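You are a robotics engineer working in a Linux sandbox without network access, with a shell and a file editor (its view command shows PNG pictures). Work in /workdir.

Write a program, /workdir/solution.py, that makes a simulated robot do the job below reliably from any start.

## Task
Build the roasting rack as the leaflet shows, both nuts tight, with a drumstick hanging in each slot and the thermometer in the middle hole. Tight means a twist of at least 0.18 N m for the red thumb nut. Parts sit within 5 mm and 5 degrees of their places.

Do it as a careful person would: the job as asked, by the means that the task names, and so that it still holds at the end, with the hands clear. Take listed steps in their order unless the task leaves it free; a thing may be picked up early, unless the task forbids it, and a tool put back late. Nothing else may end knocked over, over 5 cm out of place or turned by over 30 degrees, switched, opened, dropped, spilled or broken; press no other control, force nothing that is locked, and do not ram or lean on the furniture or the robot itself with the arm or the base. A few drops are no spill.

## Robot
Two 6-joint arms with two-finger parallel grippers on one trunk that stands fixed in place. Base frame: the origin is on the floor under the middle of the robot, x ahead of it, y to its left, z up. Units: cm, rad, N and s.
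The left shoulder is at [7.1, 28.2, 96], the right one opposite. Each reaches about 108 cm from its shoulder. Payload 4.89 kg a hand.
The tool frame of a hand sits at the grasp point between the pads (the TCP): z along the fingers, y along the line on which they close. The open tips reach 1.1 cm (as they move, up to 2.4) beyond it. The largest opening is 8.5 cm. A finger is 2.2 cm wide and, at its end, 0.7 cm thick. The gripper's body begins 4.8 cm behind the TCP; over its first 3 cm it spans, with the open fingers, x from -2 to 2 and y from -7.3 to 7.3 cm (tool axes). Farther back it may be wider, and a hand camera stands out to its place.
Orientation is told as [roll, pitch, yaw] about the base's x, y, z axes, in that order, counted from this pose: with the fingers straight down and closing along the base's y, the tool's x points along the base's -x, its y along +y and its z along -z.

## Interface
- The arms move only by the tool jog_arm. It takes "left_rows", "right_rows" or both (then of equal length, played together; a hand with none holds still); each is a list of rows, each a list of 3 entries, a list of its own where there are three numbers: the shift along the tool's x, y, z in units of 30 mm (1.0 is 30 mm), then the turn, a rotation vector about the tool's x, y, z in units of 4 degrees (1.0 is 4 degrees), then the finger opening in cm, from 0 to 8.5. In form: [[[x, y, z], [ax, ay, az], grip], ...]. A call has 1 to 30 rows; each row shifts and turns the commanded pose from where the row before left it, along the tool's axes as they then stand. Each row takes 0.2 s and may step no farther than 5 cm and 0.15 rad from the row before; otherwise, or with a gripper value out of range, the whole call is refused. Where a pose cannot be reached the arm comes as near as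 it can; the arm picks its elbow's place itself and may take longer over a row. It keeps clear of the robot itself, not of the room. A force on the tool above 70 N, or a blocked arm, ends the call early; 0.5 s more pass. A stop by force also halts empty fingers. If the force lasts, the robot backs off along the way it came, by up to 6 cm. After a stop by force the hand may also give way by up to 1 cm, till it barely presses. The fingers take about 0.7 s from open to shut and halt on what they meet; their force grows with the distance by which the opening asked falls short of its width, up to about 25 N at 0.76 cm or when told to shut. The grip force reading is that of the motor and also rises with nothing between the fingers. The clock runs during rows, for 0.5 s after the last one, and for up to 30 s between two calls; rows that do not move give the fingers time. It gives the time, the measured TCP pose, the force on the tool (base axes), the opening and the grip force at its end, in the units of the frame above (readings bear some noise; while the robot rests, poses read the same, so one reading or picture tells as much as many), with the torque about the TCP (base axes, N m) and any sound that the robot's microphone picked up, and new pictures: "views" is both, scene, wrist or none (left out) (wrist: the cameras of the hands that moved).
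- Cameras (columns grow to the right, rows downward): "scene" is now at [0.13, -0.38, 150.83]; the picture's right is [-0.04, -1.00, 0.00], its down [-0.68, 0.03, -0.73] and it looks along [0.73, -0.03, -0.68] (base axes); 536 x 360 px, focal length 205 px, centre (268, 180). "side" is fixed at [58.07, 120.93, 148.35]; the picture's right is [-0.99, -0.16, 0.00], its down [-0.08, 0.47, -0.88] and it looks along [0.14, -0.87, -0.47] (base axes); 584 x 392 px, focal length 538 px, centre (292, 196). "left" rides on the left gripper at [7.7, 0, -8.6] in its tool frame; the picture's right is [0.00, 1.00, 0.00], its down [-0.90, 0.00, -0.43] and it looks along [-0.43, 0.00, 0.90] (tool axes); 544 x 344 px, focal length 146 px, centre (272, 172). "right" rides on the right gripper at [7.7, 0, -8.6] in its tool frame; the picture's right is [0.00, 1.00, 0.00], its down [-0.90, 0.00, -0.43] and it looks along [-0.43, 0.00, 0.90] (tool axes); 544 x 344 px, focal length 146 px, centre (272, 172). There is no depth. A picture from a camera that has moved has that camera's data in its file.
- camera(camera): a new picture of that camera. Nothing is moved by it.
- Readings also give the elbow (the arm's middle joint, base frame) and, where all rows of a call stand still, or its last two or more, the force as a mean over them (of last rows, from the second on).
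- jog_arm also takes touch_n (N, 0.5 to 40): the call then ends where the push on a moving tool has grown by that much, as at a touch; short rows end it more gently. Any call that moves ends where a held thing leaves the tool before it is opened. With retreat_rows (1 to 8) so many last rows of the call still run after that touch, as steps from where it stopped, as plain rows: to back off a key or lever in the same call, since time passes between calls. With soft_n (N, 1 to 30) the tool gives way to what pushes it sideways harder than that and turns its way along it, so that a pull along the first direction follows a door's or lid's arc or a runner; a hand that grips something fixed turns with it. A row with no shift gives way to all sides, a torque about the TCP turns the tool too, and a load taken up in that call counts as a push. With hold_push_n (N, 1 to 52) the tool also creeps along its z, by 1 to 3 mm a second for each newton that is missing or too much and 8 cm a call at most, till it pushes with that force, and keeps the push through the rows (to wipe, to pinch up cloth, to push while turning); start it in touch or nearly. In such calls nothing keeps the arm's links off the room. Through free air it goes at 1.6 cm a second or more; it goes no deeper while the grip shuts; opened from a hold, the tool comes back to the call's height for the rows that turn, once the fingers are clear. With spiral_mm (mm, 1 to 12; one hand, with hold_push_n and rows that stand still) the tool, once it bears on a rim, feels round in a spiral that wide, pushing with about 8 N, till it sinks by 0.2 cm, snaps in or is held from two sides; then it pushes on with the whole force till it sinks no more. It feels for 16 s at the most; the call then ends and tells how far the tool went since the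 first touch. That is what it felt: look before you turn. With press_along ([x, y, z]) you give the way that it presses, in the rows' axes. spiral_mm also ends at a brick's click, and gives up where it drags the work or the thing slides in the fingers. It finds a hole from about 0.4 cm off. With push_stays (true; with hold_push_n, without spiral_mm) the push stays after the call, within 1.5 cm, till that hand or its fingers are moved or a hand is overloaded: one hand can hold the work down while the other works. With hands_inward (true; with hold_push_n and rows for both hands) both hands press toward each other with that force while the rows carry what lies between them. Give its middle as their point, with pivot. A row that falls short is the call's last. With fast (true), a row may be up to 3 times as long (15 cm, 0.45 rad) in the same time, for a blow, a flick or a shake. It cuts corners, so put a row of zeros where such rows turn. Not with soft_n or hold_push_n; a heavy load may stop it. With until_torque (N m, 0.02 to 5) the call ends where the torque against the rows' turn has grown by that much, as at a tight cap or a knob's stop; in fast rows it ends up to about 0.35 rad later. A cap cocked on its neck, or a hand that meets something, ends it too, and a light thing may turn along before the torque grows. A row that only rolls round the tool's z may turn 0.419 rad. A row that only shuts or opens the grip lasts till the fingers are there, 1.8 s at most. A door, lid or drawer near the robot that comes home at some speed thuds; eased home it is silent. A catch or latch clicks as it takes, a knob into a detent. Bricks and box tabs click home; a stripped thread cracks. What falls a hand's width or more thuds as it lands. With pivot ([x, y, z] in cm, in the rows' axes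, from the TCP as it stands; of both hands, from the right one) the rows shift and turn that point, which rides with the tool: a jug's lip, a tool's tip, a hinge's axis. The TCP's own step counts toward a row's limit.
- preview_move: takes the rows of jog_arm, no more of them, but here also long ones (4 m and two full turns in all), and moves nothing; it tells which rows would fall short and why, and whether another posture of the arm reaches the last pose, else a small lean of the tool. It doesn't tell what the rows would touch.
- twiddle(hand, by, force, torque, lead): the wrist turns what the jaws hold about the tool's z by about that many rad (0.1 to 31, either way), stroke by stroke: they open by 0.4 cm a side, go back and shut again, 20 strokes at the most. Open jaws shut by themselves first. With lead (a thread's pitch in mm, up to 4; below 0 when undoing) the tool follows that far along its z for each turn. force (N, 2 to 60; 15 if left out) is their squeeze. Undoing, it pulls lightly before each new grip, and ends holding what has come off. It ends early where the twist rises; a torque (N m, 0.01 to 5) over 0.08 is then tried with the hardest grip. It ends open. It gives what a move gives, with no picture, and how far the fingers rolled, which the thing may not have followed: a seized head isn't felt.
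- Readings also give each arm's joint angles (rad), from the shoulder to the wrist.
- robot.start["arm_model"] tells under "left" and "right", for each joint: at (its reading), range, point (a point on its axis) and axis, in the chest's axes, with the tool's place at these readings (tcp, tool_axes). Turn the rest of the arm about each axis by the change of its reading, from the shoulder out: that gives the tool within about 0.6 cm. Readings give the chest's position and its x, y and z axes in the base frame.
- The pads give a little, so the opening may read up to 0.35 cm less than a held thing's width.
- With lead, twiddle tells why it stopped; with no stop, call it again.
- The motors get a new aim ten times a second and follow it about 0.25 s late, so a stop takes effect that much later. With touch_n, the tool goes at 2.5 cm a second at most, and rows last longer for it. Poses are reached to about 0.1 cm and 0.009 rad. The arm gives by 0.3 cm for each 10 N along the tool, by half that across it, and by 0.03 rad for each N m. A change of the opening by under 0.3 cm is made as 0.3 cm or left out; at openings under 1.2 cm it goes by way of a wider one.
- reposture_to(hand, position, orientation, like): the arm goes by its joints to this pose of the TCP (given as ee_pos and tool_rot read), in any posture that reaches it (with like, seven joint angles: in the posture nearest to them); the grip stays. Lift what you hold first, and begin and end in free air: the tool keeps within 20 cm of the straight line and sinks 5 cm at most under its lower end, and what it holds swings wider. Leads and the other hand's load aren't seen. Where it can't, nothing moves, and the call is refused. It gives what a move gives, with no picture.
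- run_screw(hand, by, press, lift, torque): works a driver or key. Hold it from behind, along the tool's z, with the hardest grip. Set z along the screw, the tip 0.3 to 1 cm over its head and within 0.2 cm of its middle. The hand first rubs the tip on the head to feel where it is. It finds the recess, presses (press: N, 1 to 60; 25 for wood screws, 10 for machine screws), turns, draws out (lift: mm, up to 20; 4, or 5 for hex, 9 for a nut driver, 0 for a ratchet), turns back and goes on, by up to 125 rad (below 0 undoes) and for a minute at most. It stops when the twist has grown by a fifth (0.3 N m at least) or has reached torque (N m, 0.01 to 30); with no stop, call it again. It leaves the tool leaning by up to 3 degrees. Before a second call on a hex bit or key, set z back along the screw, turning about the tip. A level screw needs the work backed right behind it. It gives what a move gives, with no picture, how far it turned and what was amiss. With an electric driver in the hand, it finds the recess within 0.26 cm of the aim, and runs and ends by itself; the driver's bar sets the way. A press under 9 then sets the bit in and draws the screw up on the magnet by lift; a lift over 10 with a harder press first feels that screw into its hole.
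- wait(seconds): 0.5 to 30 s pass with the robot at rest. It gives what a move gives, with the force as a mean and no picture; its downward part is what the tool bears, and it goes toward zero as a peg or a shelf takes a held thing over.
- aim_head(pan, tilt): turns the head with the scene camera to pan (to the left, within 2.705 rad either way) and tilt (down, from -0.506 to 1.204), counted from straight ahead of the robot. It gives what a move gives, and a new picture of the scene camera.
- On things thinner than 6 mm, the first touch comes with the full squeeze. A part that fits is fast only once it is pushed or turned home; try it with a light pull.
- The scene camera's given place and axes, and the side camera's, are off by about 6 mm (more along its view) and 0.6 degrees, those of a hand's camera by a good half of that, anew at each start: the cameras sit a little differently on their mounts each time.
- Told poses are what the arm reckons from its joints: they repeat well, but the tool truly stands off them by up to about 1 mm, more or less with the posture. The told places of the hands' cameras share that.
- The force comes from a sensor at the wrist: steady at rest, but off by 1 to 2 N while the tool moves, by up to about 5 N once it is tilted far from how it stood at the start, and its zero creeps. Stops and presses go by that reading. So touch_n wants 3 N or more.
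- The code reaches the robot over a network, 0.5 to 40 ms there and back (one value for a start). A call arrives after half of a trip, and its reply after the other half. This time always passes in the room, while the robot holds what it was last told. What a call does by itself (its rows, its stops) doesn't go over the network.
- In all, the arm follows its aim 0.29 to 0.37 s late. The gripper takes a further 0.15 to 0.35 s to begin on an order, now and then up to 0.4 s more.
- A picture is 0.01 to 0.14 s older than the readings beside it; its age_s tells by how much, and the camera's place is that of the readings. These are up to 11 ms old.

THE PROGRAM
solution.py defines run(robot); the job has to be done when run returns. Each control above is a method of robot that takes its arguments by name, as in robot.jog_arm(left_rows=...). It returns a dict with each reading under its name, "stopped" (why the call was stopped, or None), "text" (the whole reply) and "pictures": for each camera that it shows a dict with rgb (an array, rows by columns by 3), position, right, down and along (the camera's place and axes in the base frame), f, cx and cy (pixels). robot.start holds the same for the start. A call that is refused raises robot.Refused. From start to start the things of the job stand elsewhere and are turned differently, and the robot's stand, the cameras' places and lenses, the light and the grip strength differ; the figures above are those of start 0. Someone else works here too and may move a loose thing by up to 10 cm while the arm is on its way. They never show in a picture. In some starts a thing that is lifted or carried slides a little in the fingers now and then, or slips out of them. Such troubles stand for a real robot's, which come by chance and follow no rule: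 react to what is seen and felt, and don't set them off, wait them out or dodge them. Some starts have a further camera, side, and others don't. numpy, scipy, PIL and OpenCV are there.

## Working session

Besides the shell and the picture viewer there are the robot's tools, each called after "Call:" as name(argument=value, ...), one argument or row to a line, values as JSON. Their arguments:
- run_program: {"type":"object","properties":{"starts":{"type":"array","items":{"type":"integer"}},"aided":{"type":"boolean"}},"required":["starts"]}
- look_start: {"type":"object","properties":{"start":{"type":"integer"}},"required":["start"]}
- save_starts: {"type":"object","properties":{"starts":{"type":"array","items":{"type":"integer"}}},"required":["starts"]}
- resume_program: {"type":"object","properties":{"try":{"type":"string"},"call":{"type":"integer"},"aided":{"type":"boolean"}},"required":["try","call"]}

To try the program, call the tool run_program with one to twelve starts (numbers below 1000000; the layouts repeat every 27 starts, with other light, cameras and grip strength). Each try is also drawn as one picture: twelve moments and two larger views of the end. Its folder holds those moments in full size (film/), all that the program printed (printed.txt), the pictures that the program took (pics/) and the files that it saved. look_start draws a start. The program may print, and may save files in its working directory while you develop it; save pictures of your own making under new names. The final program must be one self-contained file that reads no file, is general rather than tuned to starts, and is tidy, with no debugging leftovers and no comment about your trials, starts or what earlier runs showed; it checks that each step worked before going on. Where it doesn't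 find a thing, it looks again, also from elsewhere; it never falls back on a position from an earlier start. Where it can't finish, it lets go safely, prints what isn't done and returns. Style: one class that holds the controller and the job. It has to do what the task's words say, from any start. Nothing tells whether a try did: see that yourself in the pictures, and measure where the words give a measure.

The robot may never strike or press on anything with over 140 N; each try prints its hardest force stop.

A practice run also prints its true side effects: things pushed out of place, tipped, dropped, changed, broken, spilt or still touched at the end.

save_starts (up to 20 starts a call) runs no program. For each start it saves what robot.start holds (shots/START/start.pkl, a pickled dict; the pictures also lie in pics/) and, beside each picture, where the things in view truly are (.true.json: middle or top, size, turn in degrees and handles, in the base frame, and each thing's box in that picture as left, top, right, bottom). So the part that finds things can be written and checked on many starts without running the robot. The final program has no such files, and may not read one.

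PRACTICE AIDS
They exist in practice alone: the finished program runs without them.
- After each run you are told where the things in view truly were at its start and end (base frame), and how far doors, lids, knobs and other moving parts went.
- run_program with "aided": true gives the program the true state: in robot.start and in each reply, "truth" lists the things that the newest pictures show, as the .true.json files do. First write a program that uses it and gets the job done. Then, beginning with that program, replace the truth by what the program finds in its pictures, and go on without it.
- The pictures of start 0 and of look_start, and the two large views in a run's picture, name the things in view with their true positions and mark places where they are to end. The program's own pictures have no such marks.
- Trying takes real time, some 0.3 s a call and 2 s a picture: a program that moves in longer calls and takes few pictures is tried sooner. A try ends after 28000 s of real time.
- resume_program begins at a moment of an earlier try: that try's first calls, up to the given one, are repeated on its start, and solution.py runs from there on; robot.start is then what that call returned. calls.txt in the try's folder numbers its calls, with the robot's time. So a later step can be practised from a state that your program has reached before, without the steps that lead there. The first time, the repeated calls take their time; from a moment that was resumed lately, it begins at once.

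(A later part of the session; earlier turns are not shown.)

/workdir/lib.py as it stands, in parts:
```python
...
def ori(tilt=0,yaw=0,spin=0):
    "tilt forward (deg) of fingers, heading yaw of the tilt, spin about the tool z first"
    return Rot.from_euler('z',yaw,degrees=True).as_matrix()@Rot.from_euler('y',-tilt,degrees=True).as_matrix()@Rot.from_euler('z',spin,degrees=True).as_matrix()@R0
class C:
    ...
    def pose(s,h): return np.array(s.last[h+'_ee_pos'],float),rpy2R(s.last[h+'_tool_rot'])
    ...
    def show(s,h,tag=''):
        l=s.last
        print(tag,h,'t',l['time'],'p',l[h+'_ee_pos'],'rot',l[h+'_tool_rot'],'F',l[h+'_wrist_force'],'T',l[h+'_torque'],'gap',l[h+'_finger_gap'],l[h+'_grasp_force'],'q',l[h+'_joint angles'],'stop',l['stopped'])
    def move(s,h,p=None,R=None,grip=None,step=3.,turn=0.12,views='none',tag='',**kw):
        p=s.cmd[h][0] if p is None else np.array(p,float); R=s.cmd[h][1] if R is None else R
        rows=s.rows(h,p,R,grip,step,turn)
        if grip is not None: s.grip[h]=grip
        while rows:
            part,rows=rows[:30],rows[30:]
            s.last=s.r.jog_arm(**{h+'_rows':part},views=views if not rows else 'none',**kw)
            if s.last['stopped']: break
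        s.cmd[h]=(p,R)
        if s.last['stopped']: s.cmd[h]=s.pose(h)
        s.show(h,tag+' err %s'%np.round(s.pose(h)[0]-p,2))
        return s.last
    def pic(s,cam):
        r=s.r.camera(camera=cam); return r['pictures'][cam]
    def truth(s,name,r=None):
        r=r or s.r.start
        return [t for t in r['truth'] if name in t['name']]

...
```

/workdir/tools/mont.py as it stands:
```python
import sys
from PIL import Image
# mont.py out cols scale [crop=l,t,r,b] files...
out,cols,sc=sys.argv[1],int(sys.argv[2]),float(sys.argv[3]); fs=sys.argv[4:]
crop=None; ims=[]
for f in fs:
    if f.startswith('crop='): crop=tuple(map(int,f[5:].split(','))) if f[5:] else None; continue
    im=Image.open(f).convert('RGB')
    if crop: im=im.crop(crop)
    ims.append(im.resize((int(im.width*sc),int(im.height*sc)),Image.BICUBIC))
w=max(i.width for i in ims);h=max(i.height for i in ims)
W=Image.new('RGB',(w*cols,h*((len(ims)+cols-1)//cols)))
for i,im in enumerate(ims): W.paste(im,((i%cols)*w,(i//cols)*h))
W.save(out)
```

View /workdir/runs/005_start0/film.png

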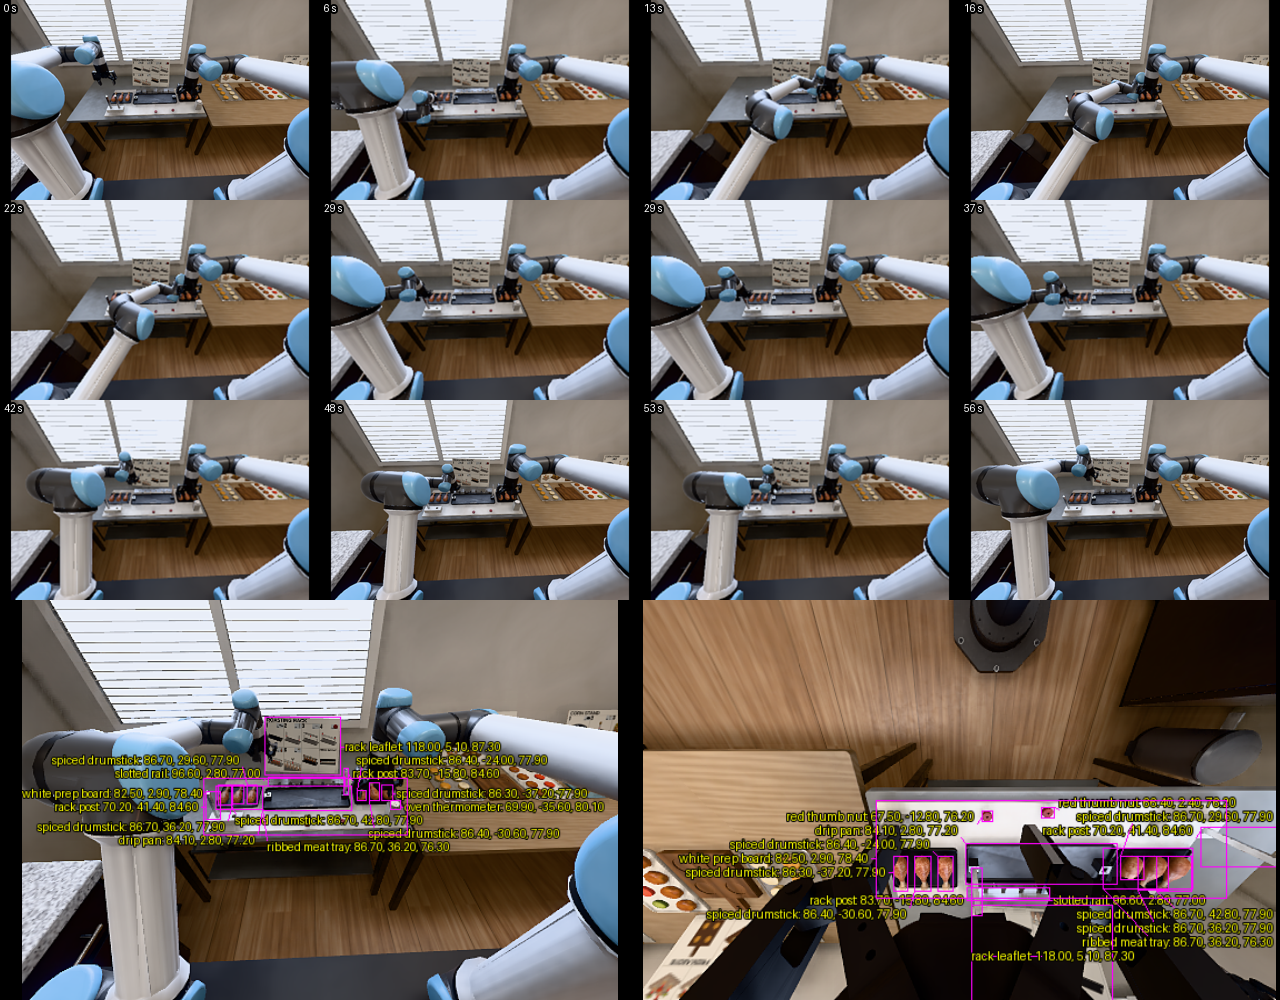

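```bash
cd /workdir
python3 - <<'E'
s=open('lib.py').read()
s=s.replace("""        if s.last['stopped']: s.cmd[h]=s.pose(h)
""","""        if s.last['stopped']: s.cmd[h]=s.pose(h); print('   STOP',s.last['stopped'])
        elif np.linalg.norm(s.pose(h)[0]-p)>1.2: s.show(h,'FAR'); print(s.last['text']); raise SystemExit
        for k in s.last:
            if not k.startswith(('left','right','chest','head','stop','text','time','truth','pictures')): print('   ',k,s.last[k])
""")
s=s.replace(",'q',l[h+'_joint angles'],'stop',l['stopped'])",")")
s+='''
def tr(r,n): print('   TRUE',n,[(t['centre'],t['yaw'],t['tilt']) for t in r['truth'] if n in t['name']])
PARK={'left':[55,45,115],'right':[55,-45,115]}
'''
open('lib.py','w').write(s)
E
cat > solution.py <<'E'
import sys,os
sys.path.insert(0,'/workdir')
from lib import *
def run(robot):
    c=C(robot)
    rail=c.truth('rail')[0]['centre']; X,Y=rail[0]-12.5,rail[1]
    c.move('right',PARK['right'],ori(0))
    h='left'
    for k,(py,sy,t) in enumerate(((31.5,-18.5,55),(38.5,18.5,55))):
        R=ori(t); P=np.array([X-14,Y+py,86.]); S=np.array([X-.3,Y+sy,86.])
        c.move(h,P-7*R[:,2]+[0,0,10],R,grip=3.5)
        c.move(h,P-6*R[:,2],R,views='wrist')
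        c.move(h,P,R,step=1.5)
        c.move(h,P,R,grip=0)
        r=c.move(h,P+[0,0,6],R,step=1); 
        c.move(h,[X-14,Y+22,92],R)
        r=c.move(h,S+[0,0,5],R,views='wrist'); tr(r,'post')
        r=c.move(h,S+[0,0,3.8],R)
        r=c.move(h,S+[0,0,-.5],R,step=.3,touch_n=6,views='wrist'); tr(r,'post'); tr(r,'pan')
        r=c.move(h,c.pose(h)[0],R)
        r=c.move(h,None,R,grip=3.5)
        r=c.move(h,c.cmd[h][0]-7*R[:,2],R,views='wrist'); tr(r,'post')
        c.move(h,c.cmd[h][0]+[-5,0,12],R)
    c.move(h,[X-10,Y+5,108],ori(20,0,90))
    R=ori(40,0,180); 
    for sp in (179,-179):
        rows=c.rows(h,[X+3,Y,100],ori(40,0,sp),step=10,turn=.4)
        print(robot.preview_move(left_rows=rows)['text'][:600])
    print(c.last['text'])
E
```

```text
(no output)
```

Call:
run_program(
  starts=[1],
  aided=true,
)

```text
start 1: the program ran to its end; ended at 52 s after 30 calls; force stops 0; side effects: none; picture: runs/006_start1/film.png
truly, at the start (base frame, cm): rack post middle [75.5, 39.5, 84.6], turned -90.0 degrees; rack post middle [75.5, 32.5, 84.6], turned -90.0 degrees; slotted rail middle [102.0, 1.0, 77.0], turned -90.0 degrees; spiced drumstick middle [92.0, 41.0, 77.9], turned -90.0 degrees; spiced drumstick middle [92.0, 34.4, 77.9], turned -90.0 degrees; spiced drumstick middle [92.0, 27.8, 77.9], turned -90.0 degrees; spiced drumstick middle [92.0, -25.8, 77.9], turned -90.0 degrees; spiced drumstick middle [92.0, -32.4, 77.9], turned -90.0 degrees; spiced drumstick middle [92.0, -39.0, 77.9], turned -90.0 degrees; oven thermometer middle [75.5, -37.5, 80.1], turned -90.0 degrees; red thumb nut middle [69.9, -7.6, 76.2], turned -59.0 degrees; red thumb nut middle [72.1, -32.4, 76.2], turned 166.0 degrees
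truly, at the end (base frame, cm): rack post middle [89.2, 19.6, 84.6], turned -90.0 degrees; rack post middle [89.3, -17.6, 84.6], turned -90.0 degrees; slotted rail middle [102.1, 1.0, 77.0], turned -90.0 degrees; spiced drumstick middle [92.0, 41.0, 77.9], turned -90.0 degrees; spiced drumstick middle [92.0, 34.4, 77.9], turned -90.0 degrees; spiced drumstick middle [92.0, 27.8, 77.9], turned -90.0 degrees; spiced drumstick middle [92.0, -25.8, 77.9], turned -90.0 degrees; spiced drumstick middle [92.0, -32.4, 77.9], turned -90.0 degrees; spiced drumstick middle [92.0, -39.0, 77.9], turned -90.0 degrees; oven thermometer middle [75.5, -37.5, 80.1], turned -90.0 degrees; red thumb nut middle [69.9, -7.6, 76.2], turned -59.0 degrees; red thumb nut middle [72.1, -32.4, 76.2], turned 166.0 degrees; drip pan middle [89.5, 1.0, 77.2], turned -90.0 degrees; white prep board middle [88.0, 1.0, 78.4], turned -90.0 degrees; ribbed meat tray middle [92.0, 34.4, 76.3], turned -90.0 degrees
6], -90.0, 0)]
 err [ 0.07 -0.05 -0.05] left t 41.1 p [89.27, 19.45, 89.75] rot [-0.001, -0.958, 0.002] F [-1.1, -1.5, -2.1] T [0.13, -0.31, 0.15] gap 1.36 27.3
   STOP stopped in row 7 (left hand): the force on the tool changed by as much as was asked; the commanded pose now lies on the row's line, as far along as the tool got
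 err [ 0.09 -0.01  3.26] left t 43.0 p [89.29, 19.49, 88.76] rot [0.002, -0.958, 0.0] F [-3.6, -1.1, -0.2] T [0.19, -0.21, 0.14] gap 1.36 26.8
   TRUE post [([89.2, 19.5, 87.4], -90.0, 0), ([89.3, -17.6, 84.6], -90.0, 0)]
   TRUE pan [([89.5, 1.0, 77.2], -90.0, 0)]
 err [-0.01  0.01  0.  ] left t 43.9 p [89.28, 19.5, 88.76] rot [0.002, -0.958, 0.0] F [-1.1, -1.1, -1.9] T [0.19, -0.36, 0.15] gap 1.36 26.6
 err [-0.03 -0.09  0.03] left t 45.1 p [89.26, 19.4, 88.79] rot [0.002, -0.958, 0.0] F [-0.5, -1.0, -1.6] T [0.08, -0.31, 0.08] gap 3.48 0.0
 err [-0.03 -0.01 -0.01] left t 46.4 p [83.53, 19.48, 92.77] rot [0.0, -0.962, 0.0] F [-1.5, -0.4, -1.5] T [0.04, -0.37, 0.01] gap 3.48 0.0
   TRUE post [([89.2, 19.6, 84.6], -90.0, 0), ([89.3, -17.6, 84.6], -90.0, 0)]
 err [-0.04  0.01 -0.04] left t 48.1 p [78.52, 19.5, 104.74] rot [0.0, -0.96, 0.0] F [-0.3, -1.0, -0.8] T [0.08, -0.21, 0.07] gap 3.48 0.1
 err [-0.07 -0.02  0.  ] left t 51.5 p [79.43, 5.98, 108.0] rot [-0.351, 0.002, 1.573] F [-0.1, 0.0, -0.4] T [0.02, -0.05, -0.01] gap 3.48 0.0
left hand would fall short: row 4 (row 4: joint 6 at its end (1 is at the shoulder); short by 3.4 cm and 0.349 rad; another posture of the arm reaches the last pose)
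left hand would fall short: row 4, 5 (row 4: joint 6 at its end (1 is at the shoulder); short by 0.5 cm and 0.052 rad; another posture of the arm reaches the last pose)
time: 51.5
left_ee_pos: [79.43, 5.98, 108.0]
left_tool_rot: [-0.351, 0.002, 1.573]
left_wrist_force: [-0.1, 0.0, -0.4]
left_torque: [0.02, -0.05, -0.01]
left_finger_gap: 3.48
left_grasp_force: 0.0
left_joint angles: [0.323, 0.62, 0.0, 1.033, 1.986, 1.679, 1.878]
left_elbow: [29.19, 33.51, 130.6]
right_ee_pos: [54.99, -44.94, 115.04]
right_tool_rot: [0.0, 0.0, 0.0]
right_wrist_force: [-0.2, 0.8, -0.4]
right_torque: [-0.14, -0.03, 0.01]
right_finger_gap: 8.52
right_grasp_force: 0.1
right_joint angles: [-0.337, -0.047, 0.0, 1.597, 1.552, 1.571, -0.337]
right_elbow: [4.39, -40.7, 138.51]
left joints allow a turn about the tool's z of: [4.887, -1.047]
chest position: [0.0, 0.0, 96.01]
chest axes: [[1.0, 0.0, 0.0], [0.0, 1.0, 0.0], [0.0, 0.0, 1.0]]
head pan, tilt: [-0.173, 0.728]
```

```bash
cd /workdir; D=$(ls -d runs/* | tail -1); echo $D; grep -E "err|TRUE|STOP|FAR" $D/printed.txt | cut -c1-330 | head -50
```

```text
runs/006_start1
 err [-0.05  0.06  0.07] right t 2.7 p [54.95, -44.94, 115.07] rot [0.002, 0.0, 0.0] F [0.1, 1.0, -0.6] T [-0.17, 0.02, 0.01] gap 8.52 0.1
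 err [-0.01  0.01 -0.02] left t 5.0 p [69.76, 32.51, 100.0] rot [0.003, -0.956, -0.003] F [-0.8, -1.7, -0.7] T [0.14, -0.24, 0.18] gap 3.55 0.1
 err [-0.05 -0.04  0.02] left t 6.4 p [70.54, 32.46, 89.46] rot [0.005, -0.958, -0.004] F [-1.3, -1.0, -1.5] T [0.09, -0.36, 0.09] gap 3.55 0.0
 err [-0.02  0.04 -0.06] left t 7.9 p [75.48, 32.54, 85.94] rot [0.005, -0.956, -0.003] F [-0.9, -0.9, -1.5] T [0.08, -0.32, 0.08] gap 3.55 0.1
 err [-0.02  0.02 -0.07] left t 9.3 p [75.48, 32.52, 85.93] rot [0.002, -0.957, 0.0] F [-1.1, -1.6, -1.1] T [-0.02, -0.29, 0.03] gap 1.36 26.9
 err [-0.01  0.04 -0.04] left t 11.2 p [75.49, 32.54, 91.96] rot [0.005, -0.956, -0.003] F [-0.7, -1.8, -2.3] T [0.15, -0.29, 0.17] gap 1.36 26.9
 err [-0.05  0.   -0.02] left t 12.6 p [75.45, 23.0, 91.98] rot [0.005, -0.956, -0.003] F [-0.8, -1.0, -2.8] T [0.09, -0.35, 0.08] gap 1.36 27.6
 err [-0.02 -0.04 -0.02] left t 16.3 p [89.18, -17.54, 90.98] rot [0.005, -0.956, -0.003] F [-1.0, -1.1, -1.7] T [0.09, -0.26, 0.09] gap 1.36 27.1
   TRUE post [([75.5, 39.5, 84.6], -90.0, 0), ([89.2, -17.5, 89.7], -89.0, 0)]
 err [-0.01 -0.03 -0.04] left t 17.1 p [89.19, -17.53, 89.76] rot [0.005, -0.956, -0.003] F [-1.0, -0.7, -1.7] T [0.06, -0.25, 0.04] gap 1.36 26.9
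 err [ 0.06 -0.06  0.38] left t 20.8 p [89.26, -17.56, 85.88] rot [-0.005, -0.958, 0.005] F [-1.4, -1.9, 2.5] T [0.03, -0.21, 0.1] gap 1.36 26.3
   TRUE post [([75.5, 39.5, 84.6], -90.0, 0), ([89.3, -17.5, 84.6], -89.0, 0)]
   TRUE pan [([89.5, 1.0, 77.2], -90.0, 0)]
 err [ 0.01 -0.02  0.01] left t 21.7 p [89.27, -17.58, 85.89] rot [-0.002, -0.958, 0.002] F [-0.8, -1.9, -2.5] T [0.01, -0.3, 0.08] gap 1.36 26.5
 err [ 0.02 -0.01  0.05] left t 22.9 p [89.28, -17.57, 85.93] rot [-0.002, -0.958, 0.002] F [-1.2, -1.1, -1.3] T [0.1, -0.33, 0.11] gap 3.48 0.1
 err [0.05 0.02 0.08] left t 24.2 p [83.58, -17.54, 89.98] rot [-0.002, -0.958, 0.002] F [-0.8, -1.0, -1.5] T [0.1, -0.31, 0.08] gap 3.48 0.0
   TRUE post [([75.5, 39.5, 84.6], -90.0, 0), ([89.3, -17.6, 84.6], -90.0, 0)]
 err [0.01 0.04 0.04] left t 25.9 p [78.54, -17.52, 101.94] rot [-0.002, -0.956, 0.002] F [-0.5, -0.9, -0.7] T [0.09, -0.18, 0.06] gap 3.48 0.1
 err [ 0.08 -0.03 -0.06] left t 30.5 p [69.85, 39.47, 99.96] rot [-0.003, -0.958, 0.002] F [-0.9, -1.1, -1.4] T [0.1, -0.32, 0.1] gap 3.48 0.1
 err [ 0.01 -0.05 -0.04] left t 32.0 p [70.6, 39.45, 89.4] rot [-0.002, -0.96, 0.002] F [-1.0, -1.5, -1.6] T [0.12, -0.35, 0.14] gap 3.48 0.0
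 err [ 0.05 -0.12 -0.02] left t 33.4 p [75.55, 39.38, 85.98] rot [-0.001, -0.958, 0.002] F [-1.4, -1.4, -0.9] T [0.11, -0.31, 0.14] gap 3.48 0.0
 err [ 0.05 -0.12 -0.03] left t 34.9 p [75.55, 39.38, 85.97] rot [-0.001, -0.958, 0.002] F [-1.2, -1.1, -1.1] T [0.09, -0.33, 0.1] gap 1.36 26.6
 err [ 0.09 -0.09 -0.05] left t 36.7 p [75.59, 39.41, 91.95] rot [-0.001, -0.958, 0.002] F [-0.8, -1.6, -1.6] T [0.14, -0.24, 0.16] gap 1.36 26.9
 err [ 0.1  -0.11 -0.06] left t 38.6 p [75.6, 22.89, 91.94] rot [-0.001, -0.958, 0.002] F [-1.0, -1.0, -2.2] T [0.09, -0.31, 0.08] gap 1.36 27.2
 err [ 0.06 -0.09  0.01] left t 40.2 p [89.26, 19.41, 91.01] rot [0.0, -0.958, 0.002] F [-1.6, -1.5, -2.4] T [0.12, -0.38, 0.14] gap 1.36 26.8
   TRUE post [([89.2, 19.4, 89.7], -90.0, 0), ([89.3, -17.6, 84.6], -90.0, 0)]
 err [ 0.07 -0.05 -0.05] left t 41.1 p [89.27, 19.45, 89.75] rot [-0.001, -0.958, 0.002] F [-1.1, -1.5, -2.1] T [0.13, -0.31, 0.15] gap 1.36 27.3
   STOP stopped in row 7 (left hand): the force on the tool changed by as much as was asked; the commanded pose now lies on the row's line, as far along as the tool got
 err [ 0.09 -0.01  3.26] left t 43.0 p [89.29, 19.49, 88.76] rot [0.002, -0.958, 0.0] F [-3.6, -1.1, -0.2] T [0.19, -0.21, 0.14] gap 1.36 26.8
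   TRUE post [([89.2, 19.5, 87.4], -90.0, 0), ([89.3, -17.6, 84.6], -90.0, 0)]
   TRUE pan [([89.5, 1.0, 77.2], -90.0, 0)]
 err [-0.01  0.01  0.  ] left t 43.9 p [89.28, 19.5, 88.76] rot [0.002, -0.958, 0.0] F [-1.1, -1.1, -1.9] T [0.19, -0.36, 0.15] gap 1.36 26.6
 err [-0.03 -0.09  0.03] left t 45.1 p [89.26, 19.4, 88.79] rot [0.002, -0.958, 0.0] F [-0.5, -1.0, -1.6] T [0.08, -0.31, 0.08] gap 3.48 0.0
 err [-0.03 -0.01 -0.01] left t 46.4 p [83.53, 19.48, 92.77] rot [0.0, -0.962, 0.0] F [-1.5, -0.4, -1.5] T [0.04, -0.37, 0.01] gap 3.48 0.0
   TRUE post [([89.2, 19.6, 84.6], -90.0, 0), ([89.3, -17.6, 84.6], -90.0, 0)]
 err [-0.04  0.01 -0.04] left t 48.1 p [78.52, 19.5, 104.74] rot [0.0, -0.96, 0.0] F [-0.3, -1.0, -0.8] T [0.08, -0.21, 0.07] gap 3.48 0.1
 err [-0.07 -0.02  0.  ] left t 51.5 p [79.43, 5.98, 108.0] rot [-0.351, 0.002, 1.573] F [-0.1, 0.0, -0.4] T [0.02, -0.05, -0.01] gap 3.48 0.0
```

```bash
cd /workdir; tail -4 runs/006_start1/calls.txt; cat > solution.py <<'E'
import sys,os
sys.path.insert(0,'/workdir')
from lib import *
def run(robot):
    c=C(robot); X,Y=89.5,1.
    h='left'
    c.move(h,[X-8,Y+3,106],ori(20,0,-90))
    R=ori(40,0,180)
    c.move(h,[X+3,Y,98],R,grip=4.8,views='wrist')
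    P=np.array([X+9.7,Y,78.1])
    c.move(h,P+[-2,0,10],R,views='wrist')
    c.move(h,P+[0,0,3],R,views='wrist')
    c.move(h,P+[0,0,0],R,step=.3,touch_n=4,views='wrist')
    r=c.move(h,None,R,grip=0,views='wrist'); tr(r,'rail')
    r=c.move(h,P+[0,0,3],R,step=.5,views='wrist'); tr(r,'rail')
    r=robot.wait(seconds=1); print(r['left_wrist_force'],r['left_torque'])
    r=c.move(h,P+[-2,0,18],R,step=1.5,views='wrist'); tr(r,'rail')
    r=c.move(h,[X-.25-.15-2.85,Y,78.1+17.3],R,step=1.5,views='both'); tr(r,'rail'); tr(r,'post')
    c.pic('side')
E
```

```text
27 48.1 s jog_arm
28 51.5 s jog_arm
29 51.5 s preview_move
30 51.5 s preview_move
```

Call:
resume_program(
  try="runs/006_start1",
  call=27,
  aided=true,
)

```text
start 1: the program ran to its end; ended at 71 s after 11 calls; force stops 0; side effects: leg rail is still touched; picture: runs/007_start1/film.png
truly, at the start (base frame, cm): rack post middle [75.5, 39.5, 84.6], turned -90.0 degrees; rack post middle [75.5, 32.5, 84.6], turned -90.0 degrees; slotted rail middle [102.0, 1.0, 77.0], turned -90.0 degrees; spiced drumstick middle [92.0, 41.0, 77.9], turned -90.0 degrees; spiced drumstick middle [92.0, 34.4, 77.9], turned -90.0 degrees; spiced drumstick middle [92.0, 27.8, 77.9], turned -90.0 degrees; spiced drumstick middle [92.0, -25.8, 77.9], turned -90.0 degrees; spiced drumstick middle [92.0, -32.4, 77.9], turned -90.0 degrees; spiced drumstick middle [92.0, -39.0, 77.9], turned -90.0 degrees; oven thermometer middle [75.5, -37.5, 80.1], turned -90.0 degrees; red thumb nut middle [69.9, -7.6, 76.2], turned -59.0 degrees; red thumb nut middle [72.1, -32.4, 76.2], turned 166.0 degrees
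truly, at the end (base frame, cm): rack post middle [89.2, 19.6, 84.6], turned -90.0 degrees; rack post middle [89.3, -17.6, 84.6], turned -90.0 degrees; slotted rail middle [89.3, 1.0, 94.3], turned -90.0 degrees; spiced drumstick middle [92.0, 41.0, 77.9], turned -90.0 degrees; spiced drumstick middle [92.0, 34.4, 77.9], turned -90.0 degrees; spiced drumstick middle [92.0, 27.8, 77.9], turned -90.0 degrees; spiced drumstick middle [92.0, -25.8, 77.9], turned -90.0 degrees; spiced drumstick middle [92.0, -32.4, 77.9], turned -90.0 degrees; spiced drumstick middle [92.0, -39.0, 77.9], turned -90.0 degrees; oven thermometer middle [75.5, -37.5, 80.1], turned -90.0 degrees; red thumb nut middle [69.9, -7.6, 76.2], turned -59.0 degrees; red thumb nut middle [72.1, -32.4, 76.2], turned 166.0 degrees; drip pan middle [89.5, 1.0, 77.2], turned -90.0 degrees; white prep board middle [88.0, 1.0, 78.4], turned -90.0 degrees; rack leaflet middle [121.2, 11.9, 87.3], turned -99.0 degrees; ribbed meat tray middle [92.0, -32.4, 76.3], turned -90.0 degrees
 err [-0.06 -0.08  0.06] left t 51.5 p [81.44, 3.92, 106.06] rot [0.351, 0.0, -1.573] F [-0.2, 0.0, -0.4] T [0.01, -0.07, -0.01] gap 3.48 0.1
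 err [-0.04 -0.05  0.15] left t 55.0 p [92.46, 0.95, 98.15] rot [0.003, 0.7, 3.138] F [-0.6, -1.3, -1.0] T [0.14, -0.21, 0.1] gap 4.75 0.0
 err [-0.07 -0.06  0.1 ] left t 56.5 p [97.13, 0.94, 88.2] rot [0.002, 0.7, 3.14] F [-0.3, -0.6, -0.9] T [0.07, -0.18, 0.05] gap 4.75 0.1
 err [-0.02 -0.11  0.09] left t 57.7 p [99.18, 0.89, 81.19] rot [0.002, 0.698, 3.14] F [-1.0, -0.4, -0.6] T [0.06, -0.22, 0.02] gap 4.75 0.0
 err [-0.03 -0.1   0.21] left t 60.4 p [99.17, 0.9, 78.31] rot [0.002, 0.702, 3.14] F [-1.4, -0.4, 2.0] T [0.08, -0.21, 0.03] gap 4.72 0.0
 err [-0.03 -0.08  0.14] left t 62.5 p [99.17, 0.92, 78.24] rot [0.002, 0.702, 3.14] F [-1.4, -1.2, -0.7] T [0.16, -0.23, 0.12] gap 4.24 26.8
   TRUE rail [([102.1, 0.9, 77.0], -90.0, 0)]
 err [ 0.05 -0.06  0.06] left t 64.3 p [99.25, 0.94, 81.16] rot [0.002, 0.698, 3.14] F [-1.3, -0.6, -3.4] T [0.07, -0.25, 0.02] gap 4.24 26.4
   TRUE rail [([102.2, 1.0, 80.0], -90.0, 0)]
[-1.2, -0.5, -3.2] [0.05, -0.22, 0.01]
 err [ 0.03 -0.09  0.03] left t 68.7 p [97.23, 0.91, 96.13] rot [0.002, 0.698, 3.14] F [-1.3, -0.9, -3.7] T [0.09, -0.27, 0.04] gap 4.24 26.7
   TRUE rail [([100.2, 1.0, 94.9], -90.0, 0)]
 err [ 0.04 -0.06  0.08] left t 71.0 p [86.29, 0.94, 95.48] rot [0.002, 0.698, 3.14] F [-0.1, -0.2, -4.0] T [0.04, -0.16, 0.02] gap 4.24 26.3
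   TRUE rail [([89.3, 1.0, 94.3], -90.0, 0)]
   TRUE post [([89.2, 19.6, 84.6], -90.0, 0), ([89.3, -17.6, 84.6], -90.0, 0)]
```

```bash
cd /workdir; P=runs/007_start1/pics; ls $P | grep png | tr '\n' ' '; F=($(ls $P/*left.png)); n=${#F[@]}; python3 tools/mont.py v/a.png 2 1.5 ${F[$((n-7))]} ${F[$((n-6))]} ${F[$((n-4))]} ${F[$((n-2))]} ${F[$((n-1))]} $(ls $P/*side.png | tail -1)
```

```text
038_left.png 039_left.png 040_left.png 042_left.png 043_left.png 044_left.png 047_left.png 048_left.png 048_scene.png 049_side.png 
```

View /workdir/v/a.png

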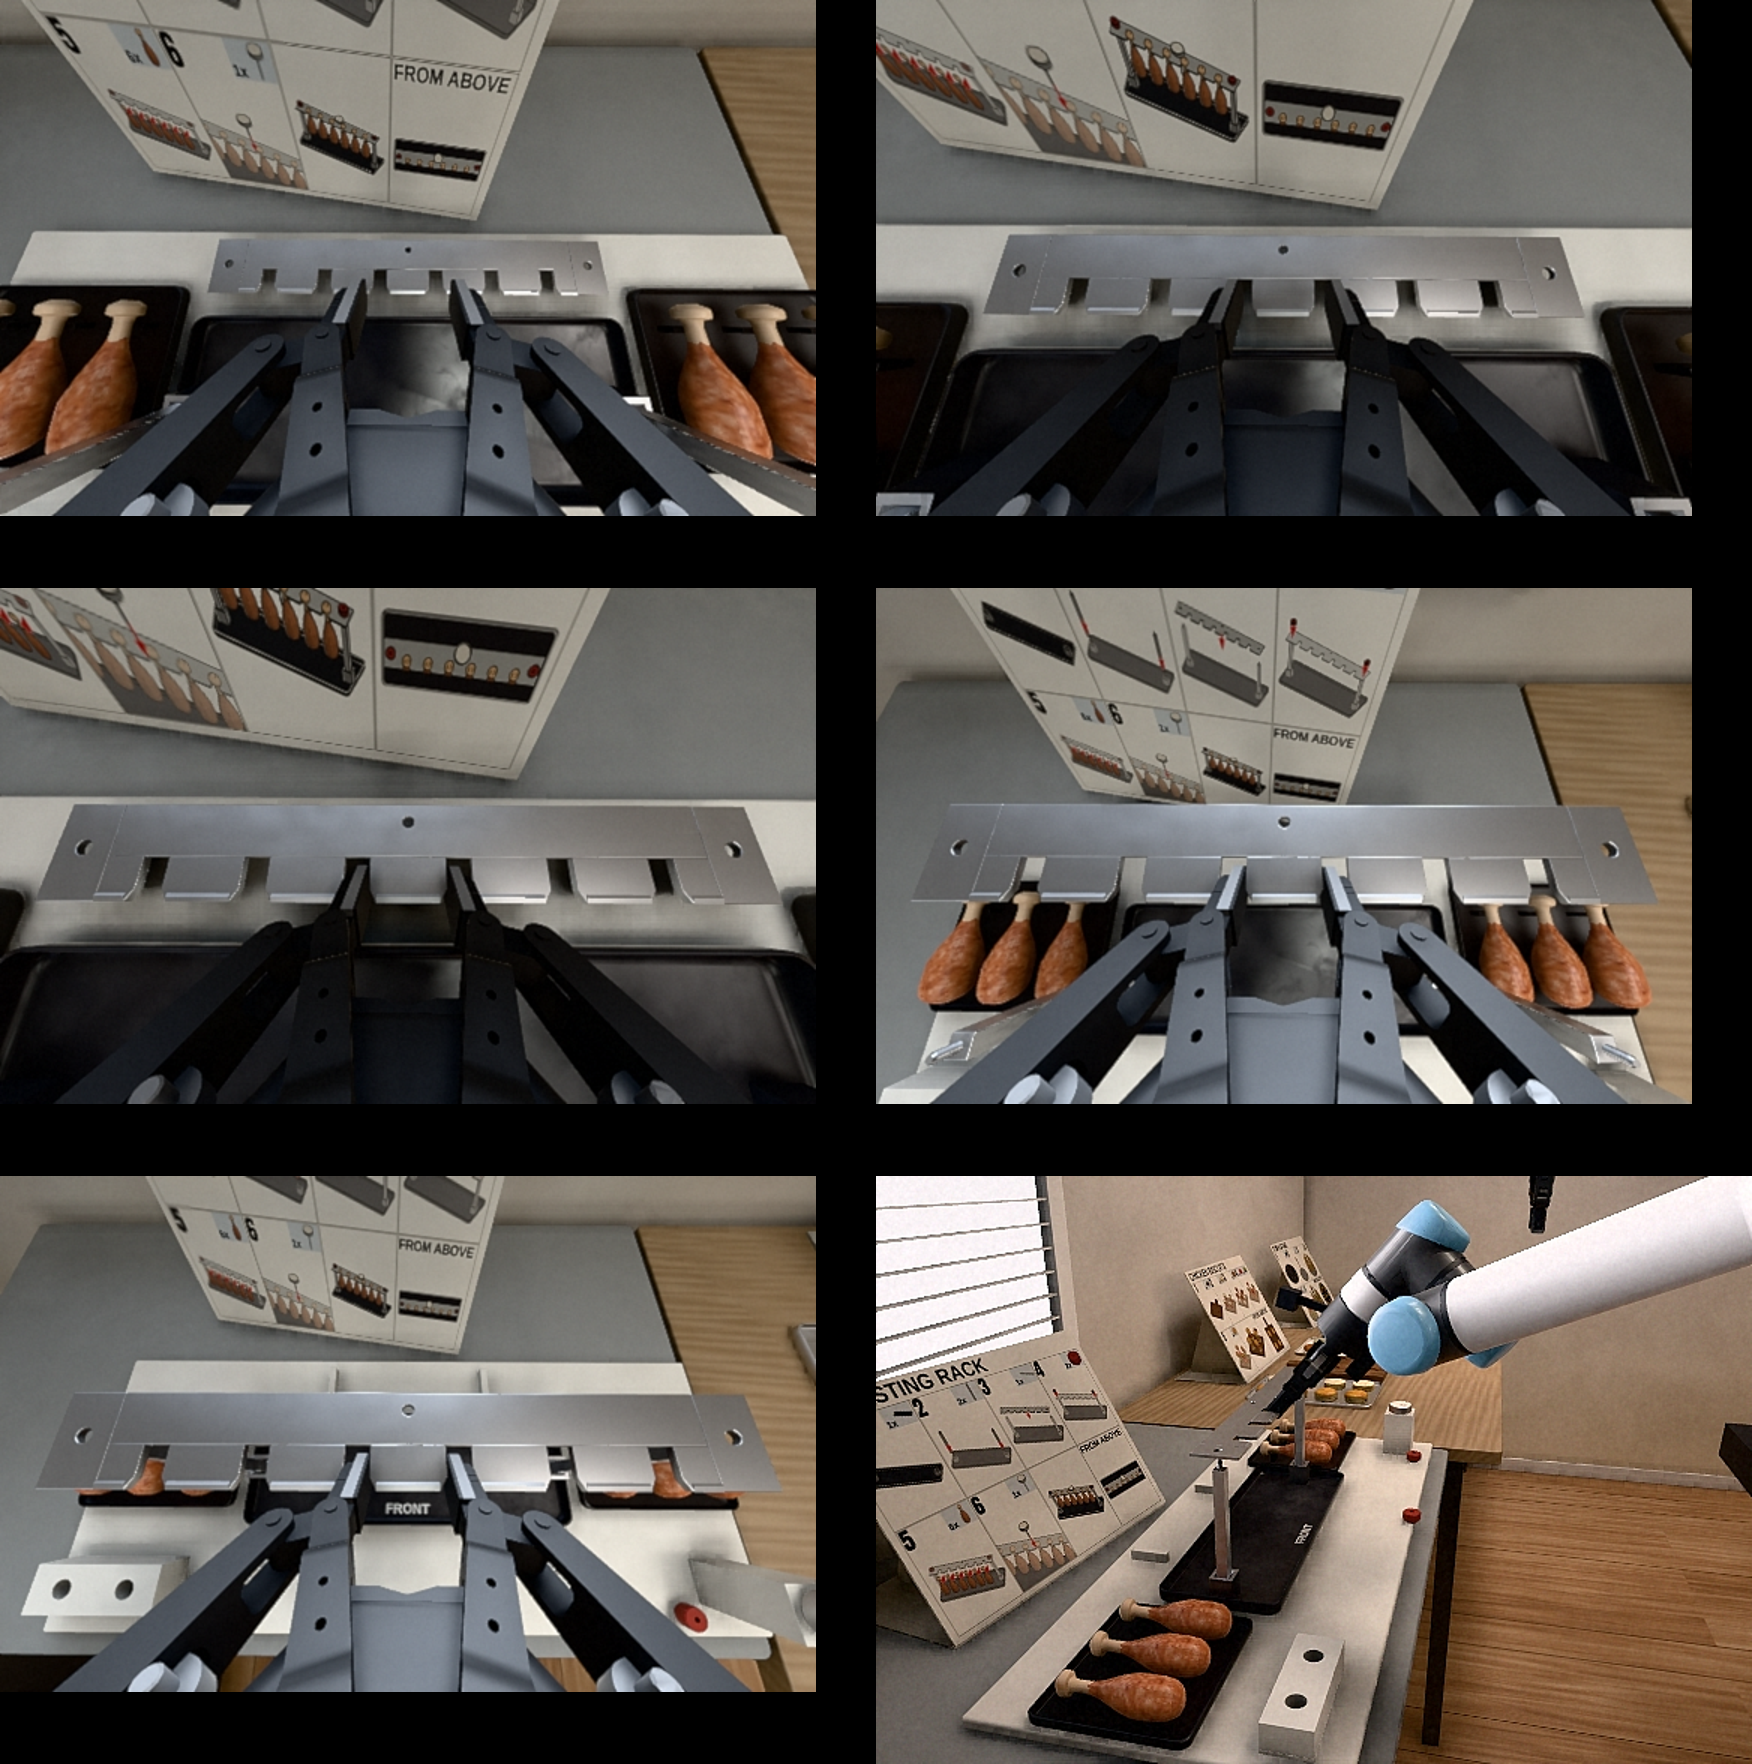

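```bash
cd /workdir; tail -2 runs/007_start1/calls.txt; cat > solution.py <<'E'
import sys,os
sys.path.insert(0,'/workdir')
from lib import *
def run(robot):
    c=C(robot); X,Y=89.5,1.
    h='left'; c.grip[h]=0; R=ori(40,0,180)
    c.move('right',[80,-32,103],ori(45,45,0))
    c.move('right',[90.5,-22,99],ori(60,45,0),views='wrist')
    c.move(h,c.cmd[h][0]+[-.15,.05,0],None)
    r=c.move(h,c.cmd[h][0]+[0,0,-3],None,step=.15,touch_n=5,views='wrist'); tr(r,'rail'); tr(r,'post')
    r=robot.wait(seconds=1); print(r['left_wrist_force'],r['left_torque'])
    c.pic('right')
E
```

```text
37 71.0 s jog_arm
38 71.0 s camera
```

Call:
resume_program(
  try="runs/007_start1",
  call=37,
  aided=true,
)

```text
start 1: the program ran to its end; ended at 82 s after 6 calls; force stops 0; side effects: leg rail is still touched; picture: runs/008_start1/film.png
truly, at the start (base frame, cm): rack post middle [75.5, 39.5, 84.6], turned -90.0 degrees; rack post middle [75.5, 32.5, 84.6], turned -90.0 degrees; slotted rail middle [102.0, 1.0, 77.0], turned -90.0 degrees; spiced drumstick middle [92.0, 41.0, 77.9], turned -90.0 degrees; spiced drumstick middle [92.0, 34.4, 77.9], turned -90.0 degrees; spiced drumstick middle [92.0, 27.8, 77.9], turned -90.0 degrees; spiced drumstick middle [92.0, -25.8, 77.9], turned -90.0 degrees; spiced drumstick middle [92.0, -32.4, 77.9], turned -90.0 degrees; spiced drumstick middle [92.0, -39.0, 77.9], turned -90.0 degrees; oven thermometer middle [75.5, -37.5, 80.1], turned -90.0 degrees; red thumb nut middle [69.9, -7.6, 76.2], turned -59.0 degrees; red thumb nut middle [72.1, -32.4, 76.2], turned 166.0 degrees
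truly, at the end (base frame, cm): rack post middle [89.2, 19.6, 84.6], turned -90.0 degrees; rack post middle [89.2, -17.6, 84.6], turned -90.0 degrees; slotted rail middle [89.1, 1.1, 92.5], turned -90.0 degrees; spiced drumstick middle [92.0, 41.0, 77.9], turned -90.0 degrees; spiced drumstick middle [92.0, 34.4, 77.9], turned -90.0 degrees; spiced drumstick middle [92.0, 27.8, 77.9], turned -90.0 degrees; spiced drumstick middle [92.0, -25.8, 77.9], turned -90.0 degrees; spiced drumstick middle [92.0, -32.4, 77.9], turned -90.0 degrees; spiced drumstick middle [92.0, -39.0, 77.9], turned -90.0 degrees; oven thermometer middle [75.5, -37.5, 80.1], turned -90.0 degrees; red thumb nut middle [69.9, -7.6, 76.2], turned -59.0 degrees; red thumb nut middle [72.1, -32.4, 76.2], turned 166.0 degrees; drip pan middle [89.5, 1.0, 77.2], turned -90.0 degrees; white prep board middle [88.0, 1.0, 78.4], turned -90.0 degrees; ribbed meat tray middle [92.0, -32.4, 76.3], turned -90.0 degrees; rack leaflet middle [121.2, 11.9, 87.3], turned -99.0 degrees
 err [-0.03  0.02  0.  ] right t 73.9 p [79.97, -31.98, 103.0] rot [0.0, -0.782, 0.785] F [1.9, -0.9, 5.0] T [-0.27, 0.55, 0.25] gap 8.52 0.0
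 err [ 0.04  0.03 -0.01] right t 75.7 p [90.54, -21.97, 98.99] rot [0.0, -1.045, 0.784] F [3.2, -0.2, 6.5] T [-0.58, 0.8, 0.33] gap 8.52 0.0
 err [ 0.    0.03 -0.03] left t 76.6 p [86.16, 1.01, 95.44] rot [0.002, 0.698, 3.14] F [-0.6, -0.5, -3.2] T [0.07, -0.15, 0.02] gap 4.24 26.1
   STOP stopped in row 16 (left hand): the force on the tool changed by as much as was asked; the commanded pose now lies on the row's line, as far along as the tool got
 err [-0.09  0.04  1.25] left t 80.3 p [86.07, 1.02, 93.72] rot [0.002, 0.705, 3.14] F [-0.6, -1.8, -0.2] T [0.17, -0.22, 0.15] gap 4.24 26.9
   TRUE rail [([89.1, 1.1, 92.5], -90.0, 0)]
   TRUE post [([89.2, 19.6, 84.6], -90.0, 0), ([89.2, -17.6, 84.6], -90.0, 0)]
[-0.8, -1.6, -0.6] [0.16, -0.24, 0.14]
```

```bash
cd /workdir; P=runs/008_start1/pics; ls $P | grep png | tr '\n' ' '; python3 tools/mont.py v/a.png 2 1.6 $(ls $P/*right.png) $(ls $P/*left.png)
```

```text
050_left.png 050_scene.png 052_right.png 055_left.png 058_right.png 
```

View /workdir/v/a.png

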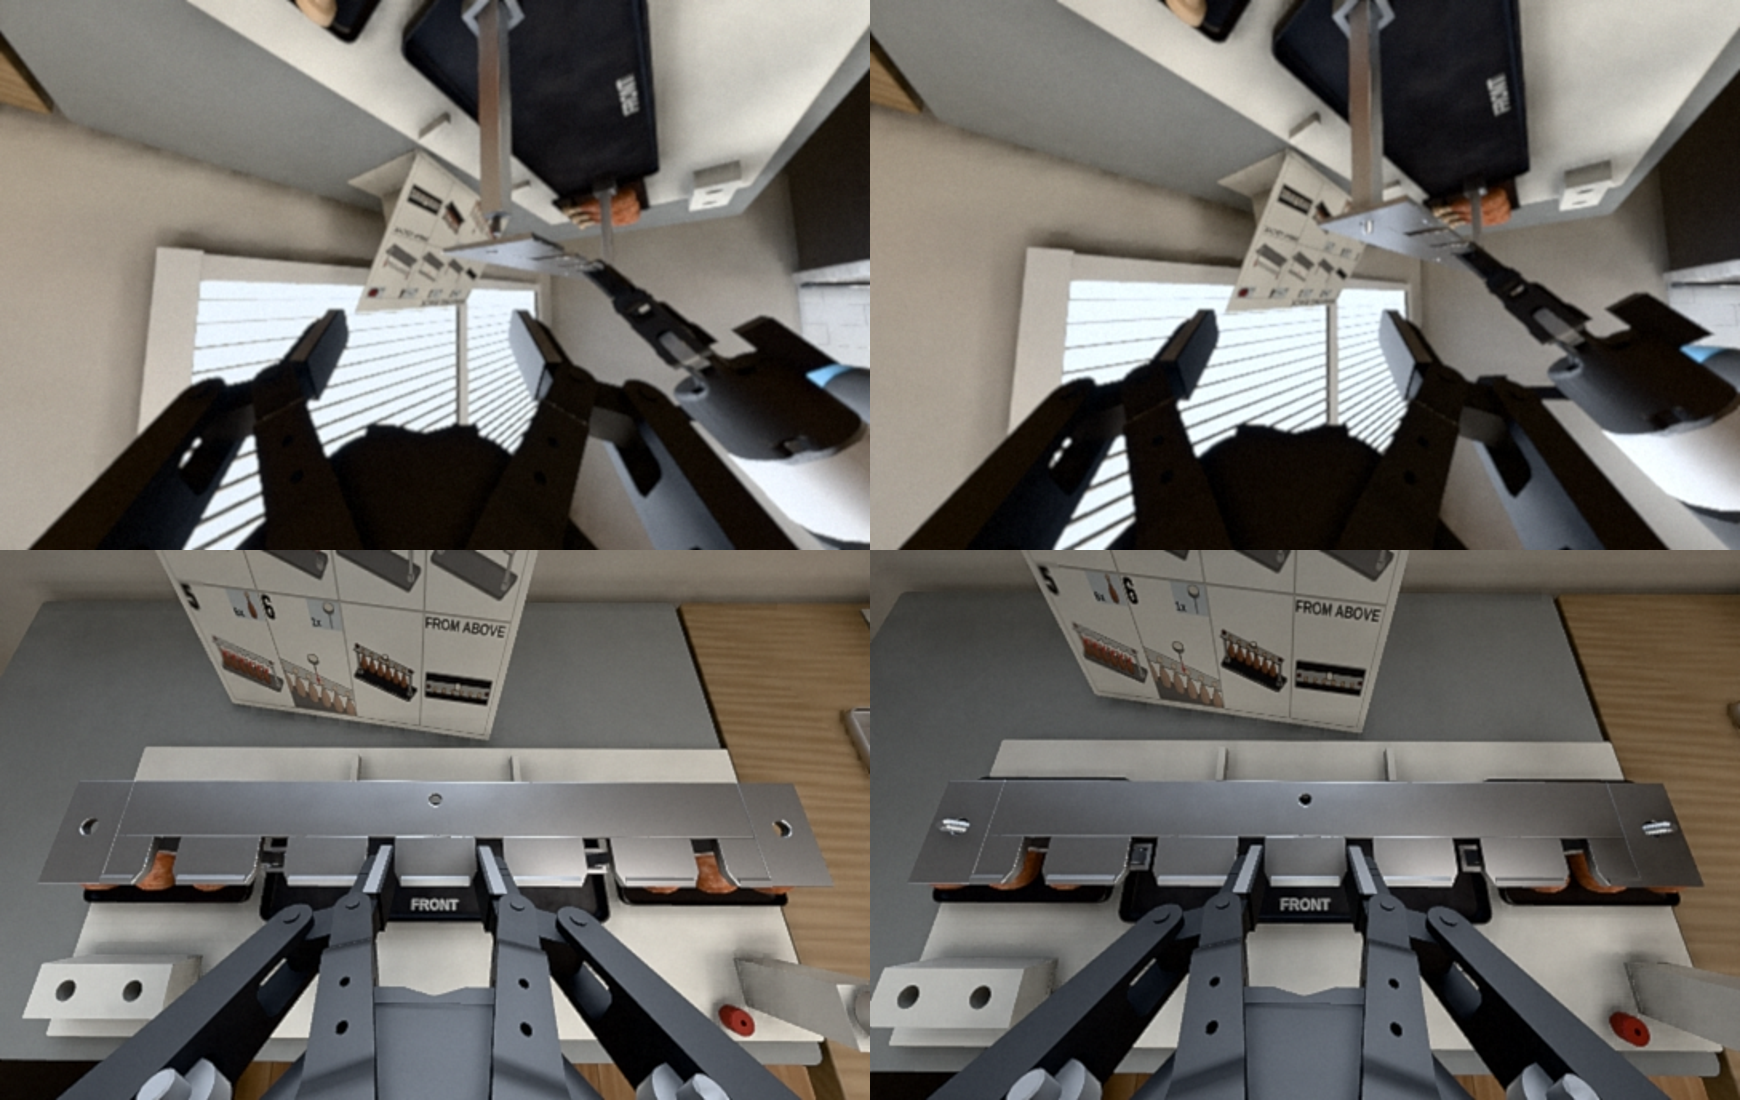

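```bash
cd /workdir; tail -2 runs/008_start1/calls.txt; cat > solution.py <<'E'
import sys,os
sys.path.insert(0,'/workdir')
from lib import *
def brief(r,h): print('  TXT',[l for l in r['text'].split('\n') if not l.startswith(('left_','right_','chest','head','time'))])
def run(robot):
    c=C(robot); X,Y=89.5,1.
    h='left'; c.grip[h]=0; R=ori(40,0,180)
    c.move('right',PARK['right'],ori(0))
    c.move(h,None,None,grip=4.8)
    r=c.move(h,c.cmd[h][0]+[-4,0,3],None,views='wrist'); tr(r,'rail'); tr(r,'post')
    c.move(h,[76,4,106],ori(20,0,-90))
    for h,n,sy in(('left',[69.9,-7.6],18.6),('right',[72.1,-32.4],-18.6)):
        c.move(h,n+[102],ori(0),grip=5)
        c.move(h,n+[82],ori(0),views='wrist')
        c.move(h,n+[78.05],ori(0),step=1)
        c.move(h,None,None,grip=0)
        r=c.move(h,n+[100],None,views='wrist')
        c.move(h,[X-.27,Y+sy,99],None,views='wrist')
        r=c.move(h,[X-.27,Y+sy,96.6],None,views='wrist'); tr(r,'nut')
        r=c.move(h,[X-.27,Y+sy,94.6],None,step=.15,touch_n=4,views='wrist'); tr(r,'nut')
        for i in range(4):
            r=c.last=robot.twiddle(hand=h,by=31,force=15,torque=.25,lead=1.0); c.show(h,'twiddle'); brief(r,h)
            c.cmd[h]=c.pose(h); c.grip[h]=r[h+'_finger_gap']
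            r2=robot.camera(camera=h); tr(r2,'nut')
            if r['stopped'] or 'twist' in r['text']: break
        c.move(h,c.cmd[h][0]+[0,0,3],None,grip=4,views='wrist')
        c.move(h,c.cmd[h][0]+[-8,0,5],None)
        c.move(h,PARK[h],ori(0))
E
```

```text
42 81.8 s wait
43 81.8 s camera
```

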